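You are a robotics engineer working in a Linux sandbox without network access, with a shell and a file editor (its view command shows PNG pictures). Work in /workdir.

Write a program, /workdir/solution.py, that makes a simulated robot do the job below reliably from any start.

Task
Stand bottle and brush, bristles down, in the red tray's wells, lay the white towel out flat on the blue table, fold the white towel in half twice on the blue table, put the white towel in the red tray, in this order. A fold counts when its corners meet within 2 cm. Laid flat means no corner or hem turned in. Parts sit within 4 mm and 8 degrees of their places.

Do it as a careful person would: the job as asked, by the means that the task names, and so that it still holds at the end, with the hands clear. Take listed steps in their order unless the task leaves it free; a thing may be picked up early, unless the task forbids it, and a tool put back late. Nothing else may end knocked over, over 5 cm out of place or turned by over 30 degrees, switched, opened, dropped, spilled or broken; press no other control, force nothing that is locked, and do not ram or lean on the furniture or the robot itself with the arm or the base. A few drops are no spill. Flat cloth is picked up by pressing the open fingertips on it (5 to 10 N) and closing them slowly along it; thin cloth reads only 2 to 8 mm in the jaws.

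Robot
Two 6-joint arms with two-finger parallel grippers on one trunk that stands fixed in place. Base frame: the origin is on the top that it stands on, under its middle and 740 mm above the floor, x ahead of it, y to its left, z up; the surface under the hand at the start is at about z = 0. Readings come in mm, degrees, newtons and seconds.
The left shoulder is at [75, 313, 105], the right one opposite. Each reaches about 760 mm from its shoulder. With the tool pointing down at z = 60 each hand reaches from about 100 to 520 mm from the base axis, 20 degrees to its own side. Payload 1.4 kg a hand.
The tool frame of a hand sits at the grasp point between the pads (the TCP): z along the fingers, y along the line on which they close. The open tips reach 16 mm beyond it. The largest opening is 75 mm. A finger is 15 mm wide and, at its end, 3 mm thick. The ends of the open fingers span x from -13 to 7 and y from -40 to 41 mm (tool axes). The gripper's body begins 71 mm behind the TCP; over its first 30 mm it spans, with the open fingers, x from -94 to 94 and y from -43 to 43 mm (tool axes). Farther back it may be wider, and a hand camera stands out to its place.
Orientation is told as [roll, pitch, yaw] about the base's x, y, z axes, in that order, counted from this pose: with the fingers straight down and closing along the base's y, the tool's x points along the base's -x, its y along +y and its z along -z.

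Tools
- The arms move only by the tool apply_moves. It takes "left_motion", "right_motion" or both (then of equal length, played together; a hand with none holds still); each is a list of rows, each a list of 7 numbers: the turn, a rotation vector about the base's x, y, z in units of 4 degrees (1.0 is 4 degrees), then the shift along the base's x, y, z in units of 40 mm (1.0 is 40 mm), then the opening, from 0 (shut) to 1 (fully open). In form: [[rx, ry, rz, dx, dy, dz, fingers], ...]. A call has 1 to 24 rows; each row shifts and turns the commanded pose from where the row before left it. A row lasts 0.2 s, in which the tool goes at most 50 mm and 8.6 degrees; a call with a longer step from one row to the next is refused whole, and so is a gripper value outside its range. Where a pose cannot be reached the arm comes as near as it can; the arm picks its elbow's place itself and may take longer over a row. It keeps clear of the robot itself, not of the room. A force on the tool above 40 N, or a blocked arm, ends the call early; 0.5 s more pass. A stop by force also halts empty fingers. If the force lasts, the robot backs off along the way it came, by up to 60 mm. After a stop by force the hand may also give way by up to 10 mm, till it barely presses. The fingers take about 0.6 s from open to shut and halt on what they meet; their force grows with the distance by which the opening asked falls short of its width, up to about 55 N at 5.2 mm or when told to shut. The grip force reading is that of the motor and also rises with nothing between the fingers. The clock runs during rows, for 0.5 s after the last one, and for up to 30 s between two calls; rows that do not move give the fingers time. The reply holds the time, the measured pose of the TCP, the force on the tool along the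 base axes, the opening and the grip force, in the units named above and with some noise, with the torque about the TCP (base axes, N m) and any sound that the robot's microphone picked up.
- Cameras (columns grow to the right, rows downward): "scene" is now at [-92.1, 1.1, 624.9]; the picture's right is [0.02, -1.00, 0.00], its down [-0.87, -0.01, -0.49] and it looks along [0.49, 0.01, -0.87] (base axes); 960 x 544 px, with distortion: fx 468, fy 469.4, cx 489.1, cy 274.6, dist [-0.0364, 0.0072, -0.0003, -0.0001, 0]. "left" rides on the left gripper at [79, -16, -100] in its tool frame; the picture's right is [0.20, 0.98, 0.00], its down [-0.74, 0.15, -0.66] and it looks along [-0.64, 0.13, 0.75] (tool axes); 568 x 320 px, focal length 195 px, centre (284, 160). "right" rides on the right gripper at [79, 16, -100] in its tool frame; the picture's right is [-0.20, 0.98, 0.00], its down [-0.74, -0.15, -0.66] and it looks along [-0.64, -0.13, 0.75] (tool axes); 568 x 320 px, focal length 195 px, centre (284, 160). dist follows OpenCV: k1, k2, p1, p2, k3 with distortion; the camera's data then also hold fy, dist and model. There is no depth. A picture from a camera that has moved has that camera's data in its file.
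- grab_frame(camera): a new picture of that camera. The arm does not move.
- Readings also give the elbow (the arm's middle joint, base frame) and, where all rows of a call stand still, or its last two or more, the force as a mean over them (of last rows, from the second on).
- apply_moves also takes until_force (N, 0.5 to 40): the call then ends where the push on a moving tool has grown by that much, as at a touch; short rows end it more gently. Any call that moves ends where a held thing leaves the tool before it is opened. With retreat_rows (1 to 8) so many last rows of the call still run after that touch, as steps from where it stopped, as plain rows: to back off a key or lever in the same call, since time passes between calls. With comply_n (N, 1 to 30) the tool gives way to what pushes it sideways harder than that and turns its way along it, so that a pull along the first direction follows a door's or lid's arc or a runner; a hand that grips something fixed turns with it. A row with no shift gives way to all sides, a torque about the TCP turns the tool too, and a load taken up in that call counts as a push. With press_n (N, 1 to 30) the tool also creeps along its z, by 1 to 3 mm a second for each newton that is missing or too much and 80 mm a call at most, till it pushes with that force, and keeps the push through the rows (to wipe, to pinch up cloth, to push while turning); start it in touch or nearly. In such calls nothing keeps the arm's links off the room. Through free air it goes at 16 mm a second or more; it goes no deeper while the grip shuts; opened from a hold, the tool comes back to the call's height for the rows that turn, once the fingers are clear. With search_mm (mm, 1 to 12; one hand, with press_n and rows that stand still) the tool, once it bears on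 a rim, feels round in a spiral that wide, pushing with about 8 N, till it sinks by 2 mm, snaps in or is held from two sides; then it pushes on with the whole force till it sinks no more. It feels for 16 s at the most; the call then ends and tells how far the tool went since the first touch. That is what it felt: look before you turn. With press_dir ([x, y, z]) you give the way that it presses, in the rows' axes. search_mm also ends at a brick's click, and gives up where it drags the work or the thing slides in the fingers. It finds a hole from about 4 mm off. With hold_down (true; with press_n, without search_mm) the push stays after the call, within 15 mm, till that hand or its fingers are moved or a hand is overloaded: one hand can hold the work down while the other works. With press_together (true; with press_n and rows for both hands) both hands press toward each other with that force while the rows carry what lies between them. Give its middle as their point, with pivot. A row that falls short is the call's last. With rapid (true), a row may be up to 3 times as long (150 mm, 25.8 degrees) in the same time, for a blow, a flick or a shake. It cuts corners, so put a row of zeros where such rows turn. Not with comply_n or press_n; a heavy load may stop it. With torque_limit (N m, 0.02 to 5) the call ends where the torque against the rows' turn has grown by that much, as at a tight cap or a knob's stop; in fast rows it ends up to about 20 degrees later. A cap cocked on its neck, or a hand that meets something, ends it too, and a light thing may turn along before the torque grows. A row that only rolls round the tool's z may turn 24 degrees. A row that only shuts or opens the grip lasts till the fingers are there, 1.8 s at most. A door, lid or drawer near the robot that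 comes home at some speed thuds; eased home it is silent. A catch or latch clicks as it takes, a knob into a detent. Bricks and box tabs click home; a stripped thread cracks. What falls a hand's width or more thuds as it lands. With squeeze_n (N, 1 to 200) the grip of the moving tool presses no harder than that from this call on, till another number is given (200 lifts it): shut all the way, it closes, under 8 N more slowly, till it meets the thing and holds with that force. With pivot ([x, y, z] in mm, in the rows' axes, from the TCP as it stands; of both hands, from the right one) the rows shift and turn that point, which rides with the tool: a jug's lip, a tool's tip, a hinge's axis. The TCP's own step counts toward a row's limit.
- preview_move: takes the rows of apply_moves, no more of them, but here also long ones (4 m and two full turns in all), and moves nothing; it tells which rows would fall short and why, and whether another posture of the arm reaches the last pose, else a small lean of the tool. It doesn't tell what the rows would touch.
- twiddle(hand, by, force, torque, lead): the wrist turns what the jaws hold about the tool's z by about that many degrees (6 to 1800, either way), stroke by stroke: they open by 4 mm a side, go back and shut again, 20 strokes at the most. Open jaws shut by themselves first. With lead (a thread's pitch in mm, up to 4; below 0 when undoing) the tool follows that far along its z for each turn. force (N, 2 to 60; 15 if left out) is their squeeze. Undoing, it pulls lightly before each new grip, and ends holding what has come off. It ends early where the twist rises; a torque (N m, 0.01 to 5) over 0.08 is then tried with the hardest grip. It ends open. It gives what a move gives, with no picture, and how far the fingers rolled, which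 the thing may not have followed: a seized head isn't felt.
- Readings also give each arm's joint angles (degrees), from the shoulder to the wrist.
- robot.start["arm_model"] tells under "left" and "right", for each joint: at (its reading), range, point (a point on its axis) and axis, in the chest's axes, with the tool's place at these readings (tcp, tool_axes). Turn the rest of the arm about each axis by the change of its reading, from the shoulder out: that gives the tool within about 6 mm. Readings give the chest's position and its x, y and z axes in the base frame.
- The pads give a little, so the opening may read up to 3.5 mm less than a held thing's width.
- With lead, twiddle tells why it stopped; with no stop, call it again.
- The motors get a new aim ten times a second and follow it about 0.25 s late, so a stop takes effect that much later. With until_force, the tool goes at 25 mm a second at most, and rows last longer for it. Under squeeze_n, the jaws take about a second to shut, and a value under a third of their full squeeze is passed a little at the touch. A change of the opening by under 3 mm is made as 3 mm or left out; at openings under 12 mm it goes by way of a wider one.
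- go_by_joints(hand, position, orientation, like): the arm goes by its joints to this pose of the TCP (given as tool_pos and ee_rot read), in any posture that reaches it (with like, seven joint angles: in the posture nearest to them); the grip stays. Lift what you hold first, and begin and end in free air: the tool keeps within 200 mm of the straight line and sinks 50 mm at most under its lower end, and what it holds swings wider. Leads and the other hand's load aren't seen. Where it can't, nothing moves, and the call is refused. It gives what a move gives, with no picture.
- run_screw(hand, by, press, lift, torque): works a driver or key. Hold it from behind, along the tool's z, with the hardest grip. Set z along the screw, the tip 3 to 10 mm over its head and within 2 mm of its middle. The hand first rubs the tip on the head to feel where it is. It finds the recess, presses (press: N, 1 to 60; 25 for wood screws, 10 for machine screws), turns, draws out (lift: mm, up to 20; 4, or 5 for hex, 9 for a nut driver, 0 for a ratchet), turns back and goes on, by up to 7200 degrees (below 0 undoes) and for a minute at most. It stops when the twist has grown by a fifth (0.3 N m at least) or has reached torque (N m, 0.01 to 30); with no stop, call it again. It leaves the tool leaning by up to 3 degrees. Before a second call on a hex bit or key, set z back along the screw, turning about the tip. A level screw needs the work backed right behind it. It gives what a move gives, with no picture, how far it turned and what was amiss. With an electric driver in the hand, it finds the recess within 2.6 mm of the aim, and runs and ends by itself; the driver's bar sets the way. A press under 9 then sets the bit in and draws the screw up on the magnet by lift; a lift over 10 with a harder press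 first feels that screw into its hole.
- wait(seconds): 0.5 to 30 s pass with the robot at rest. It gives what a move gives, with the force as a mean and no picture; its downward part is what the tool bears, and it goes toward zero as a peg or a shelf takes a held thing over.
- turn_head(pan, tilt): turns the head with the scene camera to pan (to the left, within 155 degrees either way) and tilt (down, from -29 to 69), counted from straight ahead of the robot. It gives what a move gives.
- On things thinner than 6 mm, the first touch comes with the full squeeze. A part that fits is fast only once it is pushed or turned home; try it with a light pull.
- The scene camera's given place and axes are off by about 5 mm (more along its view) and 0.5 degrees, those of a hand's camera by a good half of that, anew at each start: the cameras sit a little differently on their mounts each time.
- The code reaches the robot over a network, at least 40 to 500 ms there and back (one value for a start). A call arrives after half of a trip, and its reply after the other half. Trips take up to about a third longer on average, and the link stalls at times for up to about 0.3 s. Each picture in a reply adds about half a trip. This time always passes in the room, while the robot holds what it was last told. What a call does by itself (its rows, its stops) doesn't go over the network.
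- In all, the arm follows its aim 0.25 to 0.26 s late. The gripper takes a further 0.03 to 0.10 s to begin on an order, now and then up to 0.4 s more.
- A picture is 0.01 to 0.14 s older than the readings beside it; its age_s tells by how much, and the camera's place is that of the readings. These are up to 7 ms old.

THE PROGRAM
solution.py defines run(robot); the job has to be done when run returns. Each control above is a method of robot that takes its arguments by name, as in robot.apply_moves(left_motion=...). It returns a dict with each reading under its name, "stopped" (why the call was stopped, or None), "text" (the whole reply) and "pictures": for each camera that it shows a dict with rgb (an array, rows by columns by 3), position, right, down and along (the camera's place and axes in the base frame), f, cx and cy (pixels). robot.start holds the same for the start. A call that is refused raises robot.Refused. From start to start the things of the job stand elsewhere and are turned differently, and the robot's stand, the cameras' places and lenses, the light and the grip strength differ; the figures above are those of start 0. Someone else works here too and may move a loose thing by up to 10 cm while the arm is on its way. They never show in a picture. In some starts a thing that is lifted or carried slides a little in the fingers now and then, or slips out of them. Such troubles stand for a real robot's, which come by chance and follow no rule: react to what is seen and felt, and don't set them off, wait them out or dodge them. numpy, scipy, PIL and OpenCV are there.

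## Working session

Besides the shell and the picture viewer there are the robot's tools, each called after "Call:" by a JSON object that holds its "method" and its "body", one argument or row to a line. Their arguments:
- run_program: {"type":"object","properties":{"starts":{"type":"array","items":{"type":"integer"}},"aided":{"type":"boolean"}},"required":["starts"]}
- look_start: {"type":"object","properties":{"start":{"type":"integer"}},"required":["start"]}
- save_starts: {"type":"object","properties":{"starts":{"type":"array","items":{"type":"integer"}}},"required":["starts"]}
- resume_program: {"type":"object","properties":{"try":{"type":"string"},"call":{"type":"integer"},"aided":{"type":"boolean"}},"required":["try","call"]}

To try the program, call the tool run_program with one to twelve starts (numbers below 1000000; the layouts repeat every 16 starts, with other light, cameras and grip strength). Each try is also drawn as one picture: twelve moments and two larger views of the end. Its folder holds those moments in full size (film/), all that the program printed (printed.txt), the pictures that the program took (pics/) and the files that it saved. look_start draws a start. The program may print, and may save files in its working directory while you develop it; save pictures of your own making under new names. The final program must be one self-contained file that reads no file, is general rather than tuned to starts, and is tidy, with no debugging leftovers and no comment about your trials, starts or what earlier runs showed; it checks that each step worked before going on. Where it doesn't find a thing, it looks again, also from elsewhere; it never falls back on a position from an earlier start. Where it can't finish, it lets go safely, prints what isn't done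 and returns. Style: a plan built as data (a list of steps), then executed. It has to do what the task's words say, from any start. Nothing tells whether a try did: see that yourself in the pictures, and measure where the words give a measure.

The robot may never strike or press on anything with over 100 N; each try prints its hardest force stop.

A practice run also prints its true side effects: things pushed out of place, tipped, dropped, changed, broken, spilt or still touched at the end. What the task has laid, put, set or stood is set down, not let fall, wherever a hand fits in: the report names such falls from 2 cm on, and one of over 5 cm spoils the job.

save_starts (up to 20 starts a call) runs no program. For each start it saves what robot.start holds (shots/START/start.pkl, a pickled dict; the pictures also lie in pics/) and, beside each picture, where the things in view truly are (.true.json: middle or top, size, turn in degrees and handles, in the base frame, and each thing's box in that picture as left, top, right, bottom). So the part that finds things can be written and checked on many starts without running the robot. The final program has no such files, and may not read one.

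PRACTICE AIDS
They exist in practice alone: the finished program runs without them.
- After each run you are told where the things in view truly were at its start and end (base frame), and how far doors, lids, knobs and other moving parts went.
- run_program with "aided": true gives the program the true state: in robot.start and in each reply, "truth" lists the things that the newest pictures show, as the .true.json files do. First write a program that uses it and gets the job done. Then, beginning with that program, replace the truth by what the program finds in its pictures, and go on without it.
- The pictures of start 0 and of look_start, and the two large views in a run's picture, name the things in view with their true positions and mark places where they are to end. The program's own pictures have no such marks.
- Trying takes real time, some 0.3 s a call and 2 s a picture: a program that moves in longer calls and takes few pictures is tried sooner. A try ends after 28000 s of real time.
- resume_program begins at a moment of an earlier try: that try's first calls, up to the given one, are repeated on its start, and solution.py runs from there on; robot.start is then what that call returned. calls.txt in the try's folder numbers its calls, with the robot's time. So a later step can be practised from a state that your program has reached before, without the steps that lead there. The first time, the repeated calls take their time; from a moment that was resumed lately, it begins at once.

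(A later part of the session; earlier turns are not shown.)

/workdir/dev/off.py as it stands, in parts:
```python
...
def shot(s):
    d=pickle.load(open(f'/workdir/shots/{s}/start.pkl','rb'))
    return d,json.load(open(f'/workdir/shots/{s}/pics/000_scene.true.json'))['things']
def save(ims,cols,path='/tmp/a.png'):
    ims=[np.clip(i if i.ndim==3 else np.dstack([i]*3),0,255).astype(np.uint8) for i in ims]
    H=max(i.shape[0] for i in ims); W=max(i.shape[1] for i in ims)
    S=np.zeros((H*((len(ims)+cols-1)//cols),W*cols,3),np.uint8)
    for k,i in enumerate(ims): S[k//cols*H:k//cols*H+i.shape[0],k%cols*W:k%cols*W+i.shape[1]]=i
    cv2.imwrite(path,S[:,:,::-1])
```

View /tmp/a.png

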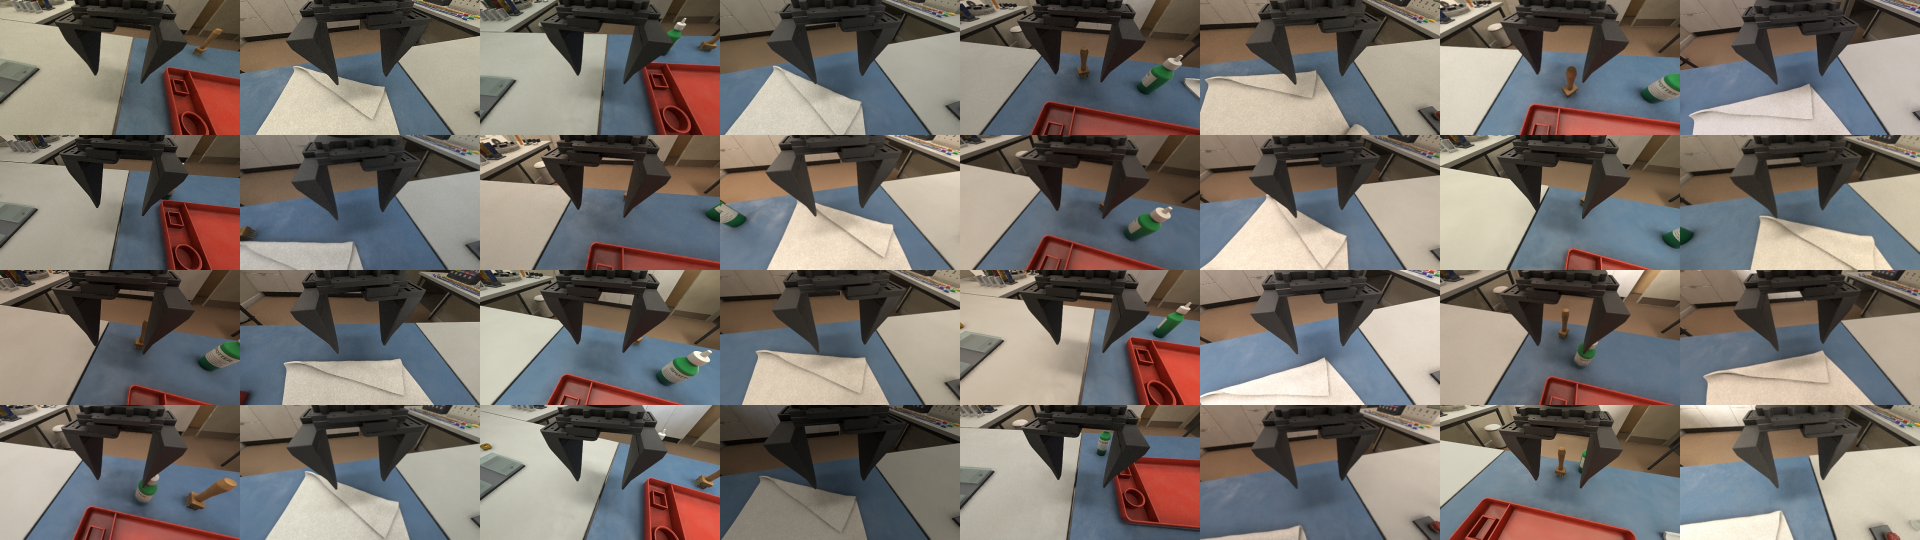

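```bash
cd /workdir; ls; cat src/a_geom.py src/b_rig.py src/c_view.py
```

```text
dev
pics
runs
shots
solution.py
src
start0
import cv2
import numpy as np
from scipy.optimize import least_squares
from scipy.spatial.transform import Rotation

# All lengths are in mm and all angles in degrees, in the robot's base frame.

HANDS = ("left", "right")
UP = np.array([0.0, 0.0, 1.0])
FINGERS_DOWN = np.diag([-1.0, 1.0, -1.0])
FULL_OPENING = 75.0
TIP = 16.0
ARM_FOOT = {"left": np.array([60.0, 300.0, 0.0]), "right": np.array([60.0, -300.0, 0.0])}


class Trouble(Exception):
    """A step did not go as it should."""


# ---------------------------------------------------------------- geometry

def at_height(p, z):
    return np.array([p[0], p[1], z], float)


def span(v):
    """Level length of a vector."""
    return float(np.hypot(v[0], v[1]))


def level(v):
    """Level unit vector along v."""
    return at_height(v, 0) / max(span(v), 1e-9)


def left_of(v):
    return np.array([-v[1], v[0], 0.0])


def bearing(v):
    return float(np.degrees(np.arctan2(v[1], v[0])))


def heading(angle):
    return np.array([np.cos(np.radians(angle)), np.sin(np.radians(angle)), 0.0])


def wrapped(angle, period=360.0):
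    return (angle + period / 2) % period - period / 2


def turn(vector):
    return Rotation.from_rotvec(vector, degrees=True).as_matrix()


def turn_between(start, end):
    return Rotation.from_matrix(end @ start.T).as_rotvec(degrees=True)


def facing(yaw):
    """Fingers straight down, the hand's camera looking along the bearing yaw."""
    return turn(UP * yaw) @ FINGERS_DOWN


def pointing(rotation, direction, angle):
    """The same tool, leaned so that its fingers point toward a level direction."""
    return turn(-left_of(level(direction)) * angle) @ rotation


def joint_angles(hand, position, rotation):
    """The six joint angles for a tool pose, or None where the arm is too short."""
    upper, fore = 264.0, 252.3
    tool_x, tool_z = rotation[:, 0], rotation[:, 2]
    knuckle = position - 44.7 * tool_x - 166.0 * tool_z - ARM_FOOT[hand]
    out = level(knuckle)
    pitch = np.arctan2(tool_z @ out, tool_z[2]) % (2 * np.pi)
    wrist = span(knuckle) - 20.0 - 74.1 * np.sin(pitch), knuckle[2] - 105.0 - 74.1 * np.cos(pitch)
    stretch = np.hypot(*wrist)
    if not 60.0 < stretch < 505.0:
        return None
    shoulder = np.arctan2(*wrist) - np.arccos((stretch**2 + upper**2 - fore**2) / (2 * stretch * upper))
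    elbow = np.arccos((stretch**2 - upper**2 - fore**2) / (2 * upper * fore)) + np.radians(13.77)
    hinge = np.sin(pitch) * UP - np.cos(pitch) * out
    roll = np.arctan2(np.cross(hinge, tool_x) @ tool_z, -hinge @ tool_x)
    swing = np.arccos(np.clip(-tool_z @ left_of(out), -1, 1))
    return np.degrees([-np.arctan2(out[1], out[0]), shoulder, elbow, pitch - shoulder - elbow, swing, roll])


def reaches(hand, position, rotation):
    angles = joint_angles(hand, position, rotation)
    return angles is not None and bool(np.all(angles > [-140, -80, 5, -84, 10, -114])
                                       and np.all(angles < [165, 110, 168, 84, 170, 114]))


def lean_needed(hand, position, rotation):
    """The least lean away from the arm's foot with which the hand gets to a pose."""
    for angle in range(0, 80):
        if reaches(hand, position, pointing(rotation, position - ARM_FOOT[hand], angle)):
            return angle
    return None


def within_reach(hand, position, rotation):
    angle = lean_needed(hand, position, rotation)
    if angle is None:
        raise Trouble(f"the {hand} hand cannot reach {np.round(position)}")
    return pointing(rotation, position - ARM_FOOT[hand], angle)


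# ---------------------------------------------------------------- the robot

class Rig:
    """The robot, moved from where its readings say that it is."""

    def __init__(self, robot):
        self.robot = robot
        self.now = robot.start
        self.gap = {hand: self.opening(hand) if self.opening(hand) > 12 else 0.0 for hand in HANDS}

    def position(self, hand):
        return np.array(self.now[hand + "_tool_pos"], float)

    def rotation(self, hand):
        return Rotation.from_euler("xyz", self.now[hand + "_ee_rot"], degrees=True).as_matrix() @ FINGERS_DOWN

    def opening(self, hand):
        return float(self.now[hand + "_opening"])

    def cut_short(self):
        return bool(self.now["stopped"]) or any("out of reach" in key for key in self.now)

    def play(self, steps, **options):
        """Run rows given per hand as (turn, shift, opening); False if they ended early."""
        rows = {hand + "_motion": [[*map(float, np.r_[np.divide(spin, 4), np.divide(shift, 40)]),
                                    float(np.clip(gap / FULL_OPENING, 0, 1))] for spin, shift, gap in own]
                for hand, own in steps.items()}
        for hand, own in steps.items():
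            self.gap[hand] = own[-1][2]
        for first in range(0, len(next(iter(rows.values()))), 24):
            self.now = self.robot.apply_moves(**{key: own[first:first + 24] for key, own in rows.items()}, **options)
            if self.cut_short():
                return False
        return True

    def move(self, paths, pace=35.0, gap=None, **options):
        """Take one or both hands through lists of (position, rotation), leaning where the reach needs it."""
        last = {hand: (self.position(hand), self.rotation(hand)) for hand in paths}
        sent = dict(last)
        steps = {hand: [] for hand in paths}
        for goals in zip(*paths.values()):
            legs = {hand: (np.asarray(p, float) - last[hand][0], turn_between(last[hand][1], r))
                    for hand, (p, r) in zip(paths, goals)}
            count = max(int(np.ceil(max(np.linalg.norm(shift) / pace, np.linalg.norm(spin) / 7.0, 1e-6)))
                        for shift, spin in legs.values())
            for _ in range(count):
                rows = {}
                for hand, (shift, spin) in legs.items():
                    p, r = last[hand] = last[hand][0] + shift / count, turn(spin / count) @ last[hand][1]
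                    r = within_reach(hand, p, r)
                    rows[hand] = turn_between(sent[hand][1], r), p - sent[hand][0]
                    sent[hand] = p, r
                parts = max(int(np.linalg.norm(spin) / 8.2) + 1 for spin, _ in rows.values())
                for hand, (spin, shift) in rows.items():
                    steps[hand] += [(spin / parts, shift / parts, self.gap[hand] if gap is None else gap)] * parts
        return self.play(steps, **options)

    def go(self, hand, position, rotation=None, **options):
        return self.move({hand: [(position, self.rotation(hand) if rotation is None else rotation)]}, **options)

    def nudge(self, shifts, pace=20.0, **options):
        """Shift the hands' commands as they are, without turning the tools."""
        count = int(max(np.linalg.norm(shift) for shift in shifts.values()) / pace) + 1
        return self.play({hand: [(0 * UP, np.divide(shift, count), self.gap[hand])] * count
                          for hand, shift in shifts.items()}, **options)

    def settle(self, goals, within=1.5):
        """Take up what the soft joints trail behind their goals."""
        for _ in range(4):
            misses = {hand: goal - self.position(hand) for hand, goal in goals.items()}
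            misses = {hand: miss for hand, miss in misses.items() if np.linalg.norm(miss) > within}
            if not misses:
                break
            self.nudge(misses)

    def fingers(self, hands, gap, rows=1, **options):
        return self.play({hand: [(0 * UP, 0 * UP, self.gap[hand] + (gap - self.gap[hand]) * (row + 1) / rows)
                                 for row in range(rows)] for hand in hands}, **options)

    def press(self, hands, force, rows=7):
        self.play({hand: [(0 * UP, 0 * UP, self.gap[hand])] * rows for hand in hands},
                  press_n=force, press_dir=[0, 0, -1])

    def lift_off(self, hands, rise=6.0):
        """Rise out of a press until the tools really move."""
        goals = {hand: self.position(hand)[2] + rise for hand in hands}
        for _ in range(6):
            low = {hand: UP * (goal - self.position(hand)[2] + 6) for hand, goal in goals.items()
                   if self.position(hand)[2] < goal - 1}
            if not low:
                break
            self.nudge(low)


# ---------------------------------------------------------------- pictures

class View:
    """A picture with its camera's place."""

    def __init__(self, picture):
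        self.rgb = cv2.GaussianBlur(np.asarray(picture["rgb"], np.float32), (0, 0), 0.6)
        self.origin = np.array(picture["position"], float)
        self.axes = np.array([picture["right"], picture["down"], picture["along"]], float)
        self.focal = np.array([picture["f"], picture.get("fy", picture["f"])], float)
        self.centre = np.array([picture["cx"], picture["cy"]], float) - 0.5
        self.distortion = np.array(picture.get("dist", np.zeros(5)), float)

    def project(self, points):
        local = (np.asarray(points, float) - self.origin) @ self.axes.T
        depth = np.maximum(local[..., 2], 1.0)
        x, y = local[..., 0] / depth, local[..., 1] / depth
        k1, k2, p1, p2, k3 = self.distortion
        r2 = np.minimum(x * x + y * y, 3.0)
        gain = 1 + r2 * (k1 + r2 * (k2 + r2 * k3))
        bent = [x * gain + 2 * p1 * x * y + p2 * (r2 + 2 * x * x), y * gain + 2 * p2 * x * y + p1 * (r2 + 2 * y * y)]
        return np.stack(bent, -1) * self.focal + self.centre

    def on_plane(self, pixels, z):
        flat = (np.asarray(pixels, float) - self.centre) / self.focal
        straight = cv2.undistortPoints(flat.reshape(-1, 1, 2), np.eye(3), self.distortion).reshape(flat.shape)
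        rays = straight @ self.axes[:2] + self.axes[2]
        return self.origin + rays * (z - self.origin[2]) / np.minimum(rays[..., 2:], -1e-3)


def sample(image, pixels):
    """Interpolated values of an image at a two-dimensional array of pixels; zero outside it."""
    pixels = np.clip(pixels, -1e4, 1e4).astype(np.float32)
    return cv2.remap(image, pixels[..., 0], pixels[..., 1], cv2.INTER_LINEAR)
```

```bash
cd /workdir; cat dev/mk.sh dev/dbg.py dev/x.py dev/off.py; ls dev runs shots/0 shots/0/pics
```

```text
#!/bin/bash
cd /workdir; cat src/a_geom.py src/b_rig.py dev/dbg.py dev/x.py dev/$1.py > solution.py; date

# ---- development hooks
import pickle as _pk
np.set_printoptions(suppress=True, precision=1, linewidth=200)
_LOG=[]
def show(rig,tag,hs=HANDS):
    n=rig.now
    print(f"{tag:10s} t={n['clock']}",*[f"{h[0].upper()} {n[h+'_tool_pos']} {n[h+'_ee_rot']} F{n[h+'_contact_force']} o{n[h+'_opening']} g{n[h+'_finger_force']}" for h in hs],(n['stopped'] or '')[:60],*[v for k,v in n.items() if 'reach' in k])
def snap(rig,c,tag):
    r=rig.robot.grab_frame(camera=c); p=r['pictures'][c]
    t=r.get('truth'); rig.truth=t if isinstance(t,list) or t is None else t['things']
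    cv2.imwrite(f'{tag}_{c}.png',p['rgb'][:,:,::-1])
    _LOG.append((tag,c,{k:v for k,v in p.items() if k!='rgb'},{k:v for k,v in rig.now.items() if k not in('pictures','text')},rig.truth))
    _pk.dump(_LOG,open('log.pkl','wb'))
    return p
def thing(rig,name):
    return [x for x in rig.truth if name in x['name']][-1]
def true_towel(rig,tag):
    snap(rig,'scene',tag); x=thing(rig,'towel'); c=np.array(x['own_corners'])
    print('  towel',tag,c.astype(int).tolist(),x['top_z'],x['lies_open'],'xy',[round(span(c[i]-c[j])) for i,j in((0,1),(1,2),(2,3),(3,0),(0,2),(1,3))]); return c
def land(rig,h,p,R,gap,force=7,top=45,tag=None):
    rig.move({h:[(at_height(p,top+35),R),(at_height(p,top),R)]},gap=gap)
    rig.settle({h:at_height(p,top)},2.5)
    if tag: snap(rig,h,tag+'h')
    rig.nudge({h:at_height(p,p[2])-rig.position(h)},pace=6,until_force=12)
    rig.press([h],force); show(rig,'pressed',[h])
def shut(rig,h,shift,tag=None,force=7):
    g=rig.gap[h]; n=int(g/8)
    rig.play({h:[(0*UP,0*UP,g)]*2+[(0*UP,shift/n,g*(1-(i+1)/n)) for i in range(n)]+[(0*UP,0*UP,0)]*3},press_n=force,press_dir=[0,0,-1]); show(rig,'pinched',[h])
    if tag: snap(rig,h,tag+'b')
def lip_pinch(rig,h,e,v,yaw,gap,inner,phi,tag,z=20,top=45):
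    R=pointing(facing(yaw),v,phi)
    p=at_height(e+v*(inner-gap/2*np.cos(np.radians(phi))-TIP*np.sin(np.radians(phi))),z+gap/2*np.sin(np.radians(phi))*.5)
    land(rig,h,p,R,gap,tag=tag,top=top+gap/2*np.sin(np.radians(phi))); snap(rig,h,tag+'a')
    shut(rig,h,v*gap/2*.9,tag)
def park(rig,hs=HANDS):
    rig.move({h:[([200,480*s,170],pointing(facing(50*s),heading(50*s),20))] for h in hs for s in [1 if h=='left' else -1]},pace=45)
import sys,pickle,json,glob,os
for f in ('a_geom','b_rig','c_view','d_vision'):
    if os.path.exists(f'/workdir/src/{f}.py'): exec(open(f'/workdir/src/{f}.py').read())
np.set_printoptions(suppress=True, precision=1, linewidth=200)
def logged(run):
    d=glob.glob(f'/workdir/runs/{run:03d}_*')[0] if isinstance(run,int) else run
    out={}
    for tag,c,p,n,t in pickle.load(open(d+'/log.pkl','rb')):
        p=dict(p); p['rgb']=cv2.imread(f'{d}/{tag}_{c}.png')[:,:,::-1].copy(); out[f'{tag}_{c}']=(p,n,t)
    return out
def shot(s):
    d=pickle.load(open(f'/workdir/shots/{s}/start.pkl','rb'))
    return d,json.load(open(f'/workdir/shots/{s}/pics/000_scene.true.json'))['things']
def save(ims,cols,path='/tmp/a.png'):
    ims=[np.clip(i if i.ndim==3 else np.dstack([i]*3),0,255).astype(np.uint8) for i in ims]
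    H=max(i.shape[0] for i in ims); W=max(i.shape[1] for i in ims)
    S=np.zeros((H*((len(ims)+cols-1)//cols),W*cols,3),np.uint8)
    for k,i in enumerate(ims): S[k//cols*H:k//cols*H+i.shape[0],k%cols*W:k%cols*W+i.shape[1]]=i
    cv2.imwrite(path,S[:,:,::-1])
dev:
dbg.py
e1.py
e10.py
e11.py
e12.py
e13.py
e14.py
e2.py
e3.py
e4.py
e5.py
e6.py
e7.py
e8.py
e9.py
kin.py
lib0.py
mk.sh
off.py
sheet.py
x.py
zoom.py

runs:
002_start0
003_start0
004_start0
005_start0
006_start0
007_start0
008_start0
009_start0
010_start0
011_start0
012_start0
013_start0
014_start0
015_start0
016_start0
017_start0
018_start0
019_start0
020_start0

shots/0:
pics
start.pkl

shots/0/pics:
000_left.json
000_left.png
000_left.true.json
000_right.json
000_right.png
000_right.true.json
000_scene.json
000_scene.png
000_scene.true.json
```

```bash
cd /workdir; for e in e10 e11 e12 e13 e14; do echo "#### $e"; cat dev/$e.py; done; cat shots/0/pics/000_scene.true.json | head -150
```

```text
#### e10
def run(robot):
    rig=Rig(robot)
    def look(tag,h='left'): show(rig,tag,[h]); c=true_towel(rig,tag); snap(rig,h,tag); return c
    c=true_towel(rig,'00')
    land(rig,'right',np.array([340,-255,32.]),facing(0),30,force=5,top=65); look('01','right')
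    rig.play({'right':[(0*UP,np.array([-60,150,0])/10,30)]*10},press_n=5,press_dir=[0,0,-1]); look('02','right')
    rig.lift_off(['right'],30); park(rig,['right']); c=true_towel(rig,'03')
    e=c[1]+[-72,207,0]; v=heading(-90)
    rig.go('left',[280,100,150],facing(0))
    lip_pinch(rig,'left',e,v,0,70,48,18,'04',z=22,top=55)
    rig.lift_off(['left']); look('05')
    S=rig.position('left')
    rig.move({'left':[(S+[0,-30,80],facing(0)),(S+[0,-80,170],facing(0)),(S+[0,-100,230],facing(0))]},pace=20); look('06')
    rig.move({'left':[([265,50,265],facing(0)),([265,255,265],facing(0))]},pace=25); look('07')
    P=lambda y,z,t:([265,y,z],pointing(facing(0),heading(90),t))
    rig.move({'left':[P(255,215,0),P(215,170,5),P(160,115,15)]},pace=15); look('08')
    rig.move({'left':[P(110,65,25),P(88,42,30)]},pace=12); look('09')
    rig.fingers(['left'],45,2); look('10')
    rig.move({'left':[P(70,75,30),P(60,130,10)]},pace=15)
    park(rig); look('11')
#### e11
def run(robot):
    rig=Rig(robot); rig.gap['left']=0
    def look(tag,h='left'): show(rig,tag,[h]); c=true_towel(rig,tag); snap(rig,h,tag); return c
    P=lambda x,y,z,t:([x,y,z],pointing(facing(0),heading(-90),t))
    rig.move({'left':[P(282,-80,85,25),P(272,-20,115,30)]},pace=15); look('06')
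    rig.move({'left':[P(265,70,112,30)]},pace=15); look('07')
    rig.move({'left':[P(265,165,100,20)]},pace=15); look('08')
    rig.move({'left':[P(265,215,72,10),P(265,245,42,0)]},pace=12); look('09')
    rig.fingers(['left'],45,1); look('10')
    rig.move({'left':[P(265,245,130,0)]},pace=15)
    park(rig); look('11')
#### e12
def run(robot):
    rig=Rig(robot); h='left'
    def look(tag,h='left'): show(rig,tag,[h]); c=true_towel(rig,tag); snap(rig,h,tag); return c
    c=true_towel(rig,'00')
    e=np.array([340.,-205,0]); v=heading(-90); th=55; gap=56
    R=pointing(facing(0),v,th); z=R[:,2]; w=v*np.cos(np.radians(th))+UP*np.sin(np.radians(th))
    tcp=lambda low: low-TIP*z+w*gap/2
    rig.move({h:[([280,200,170],facing(0)),(tcp(e-v*25+UP*70),R),(tcp(e-v*25+UP*25),R)]},gap=gap)
    rig.settle({h:tcp(e-v*25+UP*25)},2.5); snap(rig,h,'01')
    rig.nudge({h:-UP*20},pace=6,until_force=12); rig.press([h],4); look('02')
    rig.play({h:[(0*UP,v*7,gap)]*5},press_n=4,press_dir=[0,0,-1]); look('03')
    shut(rig,h,v*8-UP*15,'04',force=4)
    rig.lift_off([h]); look('05')
    S=rig.position(h)
    P=lambda x,y,z,t:([x,y,z],pointing(facing(0),heading(-90),t))
    rig.move({'left':[P(S[0]-10,S[1]+30,60,55),P(272,-60,80,50),P(268,-10,105,45)]},pace=15); look('06')
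    rig.move({'left':[P(265,70,105,45)]},pace=15); look('07')
    rig.move({'left':[P(265,165,95,35)]},pace=15); look('08')
    rig.move({'left':[P(265,215,72,15),P(265,250,42,0)]},pace=12); look('09')
    rig.fingers(['left'],45,1); look('10')
    rig.move({'left':[P(265,245,130,0)]},pace=15)
    park(rig); look('11')
#### e13
def run(robot):
    rig=Rig(robot); h='left'
    rig.now=robot.turn_head(pan=0,tilt=55); park(rig); snap(rig,'scene','00'); print(rig.now['head pan, tilt'])
    for i,(p,yaw,t) in enumerate([([270,330,110],0,0),([300,330,70],0,0),([200,330,70],0,0),([250,300,70],60,0),([300,300,70],70,0),([300,330,200],0,25)]):
        rig.go(h,p,pointing(facing(yaw),heading(yaw),t)); snap(rig,h,f'0{i+1}'); show(rig,str(i),[h])
    for i,p in enumerate([[471,396,0],[511,201,0]]):
        d=level(p-ARM_FOOT[h]); R=pointing(facing(bearing(d)),d,25)
        rig.go(h,at_height(p-d*70,200),R); snap(rig,h,f'1{i}a')
        rig.go(h,at_height(p-d*70,100),R); snap(rig,h,f'1{i}b')
        rig.go(h,at_height(p,75),R,pace=15); snap(rig,h,f'1{i}c'); show(rig,str(i),[h])
        rig.go(h,at_height(p-d*70,100),R); rig.go(h,at_height(p-d*70,200),R)
    park(rig); rig.now=robot.turn_head(pan=25,tilt=45); snap(rig,'scene','20')
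#### e14
def run(robot):
    rig=Rig(robot); h='left'
    rig.now=robot.turn_head(pan=10,tilt=40); park(rig)
    R=pointing(facing(0),heading(0),70)
    for i,(roll,g) in enumerate([(0,75),(0,0),(90,75),(-90,75)]):
        d=-20
        Rr=turn(UP*d)@R@turn(UP*roll)
        rig.go(h,[560,100,300],Rr,gap=g); rig.fingers([h],g); snap(rig,'scene',f'0{i}'); show(rig,str(i),[h]); snap(rig,h,f'0{i}')
{"time_s": 0.0, "things": [{"name": "green spotter bottle", "centre": [471.0, 396.0, 62.0], "size": [38.0, 38.0, 124.0], "yaw": 180.0, "tilt": 0, "foot_top_z": [0.0, 124.0], "box": [231, 108, 278, 173]}, {"name": "tamping brush", "centre": [511.0, 201.0, 53.0], "size": [26.0, 34.0, 106.0], "yaw": -144.0, "tilt": 0, "foot_top_z": [0.0, 106.0], "box": [361, 97, 390, 157]}, {"name": "white towel", "centre": [343.0, -215.0, 9.0], "corners": [[555.0, -96.0, 18.0], [234.0, -71.0, 3.0], [179.0, -355.0, 3.0], [414.0, -362.0, 17.0]], "top_z": 42.0, "own_corners": [[350.0, -307.0, 9.0], [555.0, -96.0, 18.0], [234.0, -71.0, 3.0], [179.0, -355.0, 3.0]], "lies_open": 0.67, "box": [529, 125, 737, 322]}, {"name": "blue table", "top": [265.0, 10.0, 0.0], "size": [920.0, 620.0], "yaw": -90.0}, {"name": "red tray", "top": [265.0, 168.0, 4.0], "size": [256.0, 192.0], "yaw": 90.0}, {"name": "red tray", "centre": [265.0, 200.0, 18.0], "size": [330.0, 200.0, 35.0], "yaw": 90.0, "tilt": 0, "foot_top_z": [0.0, 35.0], "box": [228, 200, 469, 328]}, {"name": "red carpet disc", "centre": [291.0, -570.0, 24.0], "size": [21.0, 21.0, 13.0], "yaw": 90.0, "tilt": 0, "foot_top_z": [17.0, 30.0], "box": [848, 244, 866, 259]}, {"name": "blue carpet disc", "centre": [237.0, -570.0, 24.0], "size": [21.0, 21.0, 13.0], "yaw": 90.0, "tilt": 0, "foot_top_z": [17.0, 30.0], "box": [860, 274, 880, 290]}, {"name": "clear press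 plate", "centre": [255.0, 830.0, 20.0], "size": [140.0, 56.0, 5.0], "yaw": 90.0, "tilt": 0, "foot_top_z": [17.0, 22.0]}, {"name": "disc stand", "centre": [210.0, -570.0, 9.0], "size": [45.0, 205.0, 17.0], "yaw": 90.0, "tilt": 0, "foot_top_z": [0.0, 17.0], "box": [837, 246, 913, 372]}, {"name": "clear press plate", "centre": [165.0, 830.0, 20.0], "size": [140.0, 56.0, 5.0], "yaw": 90.0, "tilt": 0, "foot_top_z": [17.0, 22.0]}, {"name": "green carpet disc", "centre": [183.0, -570.0, 24.0], "size": [21.0, 21.0, 13.0], "yaw": 90.0, "tilt": 0, "foot_top_z": [17.0, 30.0], "box": [874, 308, 895, 324]}, {"name": "plate board", "centre": [165.0, 830.0, 9.0], "size": [130.0, 240.0, 17.0], "yaw": 90.0, "tilt": 0, "foot_top_z": [0.0, 17.0]}, {"name": "collecting vial", "centre": [300.0, -665.0, 28.0], "size": [22.0, 22.0, 56.0], "yaw": 90.0, "tilt": 0, "foot_top_z": [0.0, 56.0], "box": [895, 230, 938, 261]}, {"name": "yellow carpet disc", "centre": [129.0, -570.0, 24.0], "size": [21.0, 21.0, 13.0], "yaw": 90.0, "tilt": 0, "foot_top_z": [17.0, 30.0], "box": [889, 343, 910, 360]}, {"name": "collecting vial", "centre": [248.0, -665.0, 28.0], "size": [22.0, 22.0, 56.0], "yaw": 90.0, "tilt": 0, "foot_top_z": [0.0, 56.0], "box": [909, 260, 954, 290]}]}
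```

```bash
cd /workdir; cat > /tmp/t.py <<'E'
exec(open('/workdir/dev/off.py').read())
ims=[]
for s in range(16):
    d,t=shot(s)
    im=d['pictures']['scene']['rgb'][0:460,130:850].copy()
    im=cv2.resize(im,(480,307),interpolation=cv2.INTER_AREA)
    cv2.putText(im,str(s),(5,20),0,.7,(255,0,0),2)
    ims.append(im)
save(ims,4)
E
python3 /tmp/t.py
```

```text
(no output)
```

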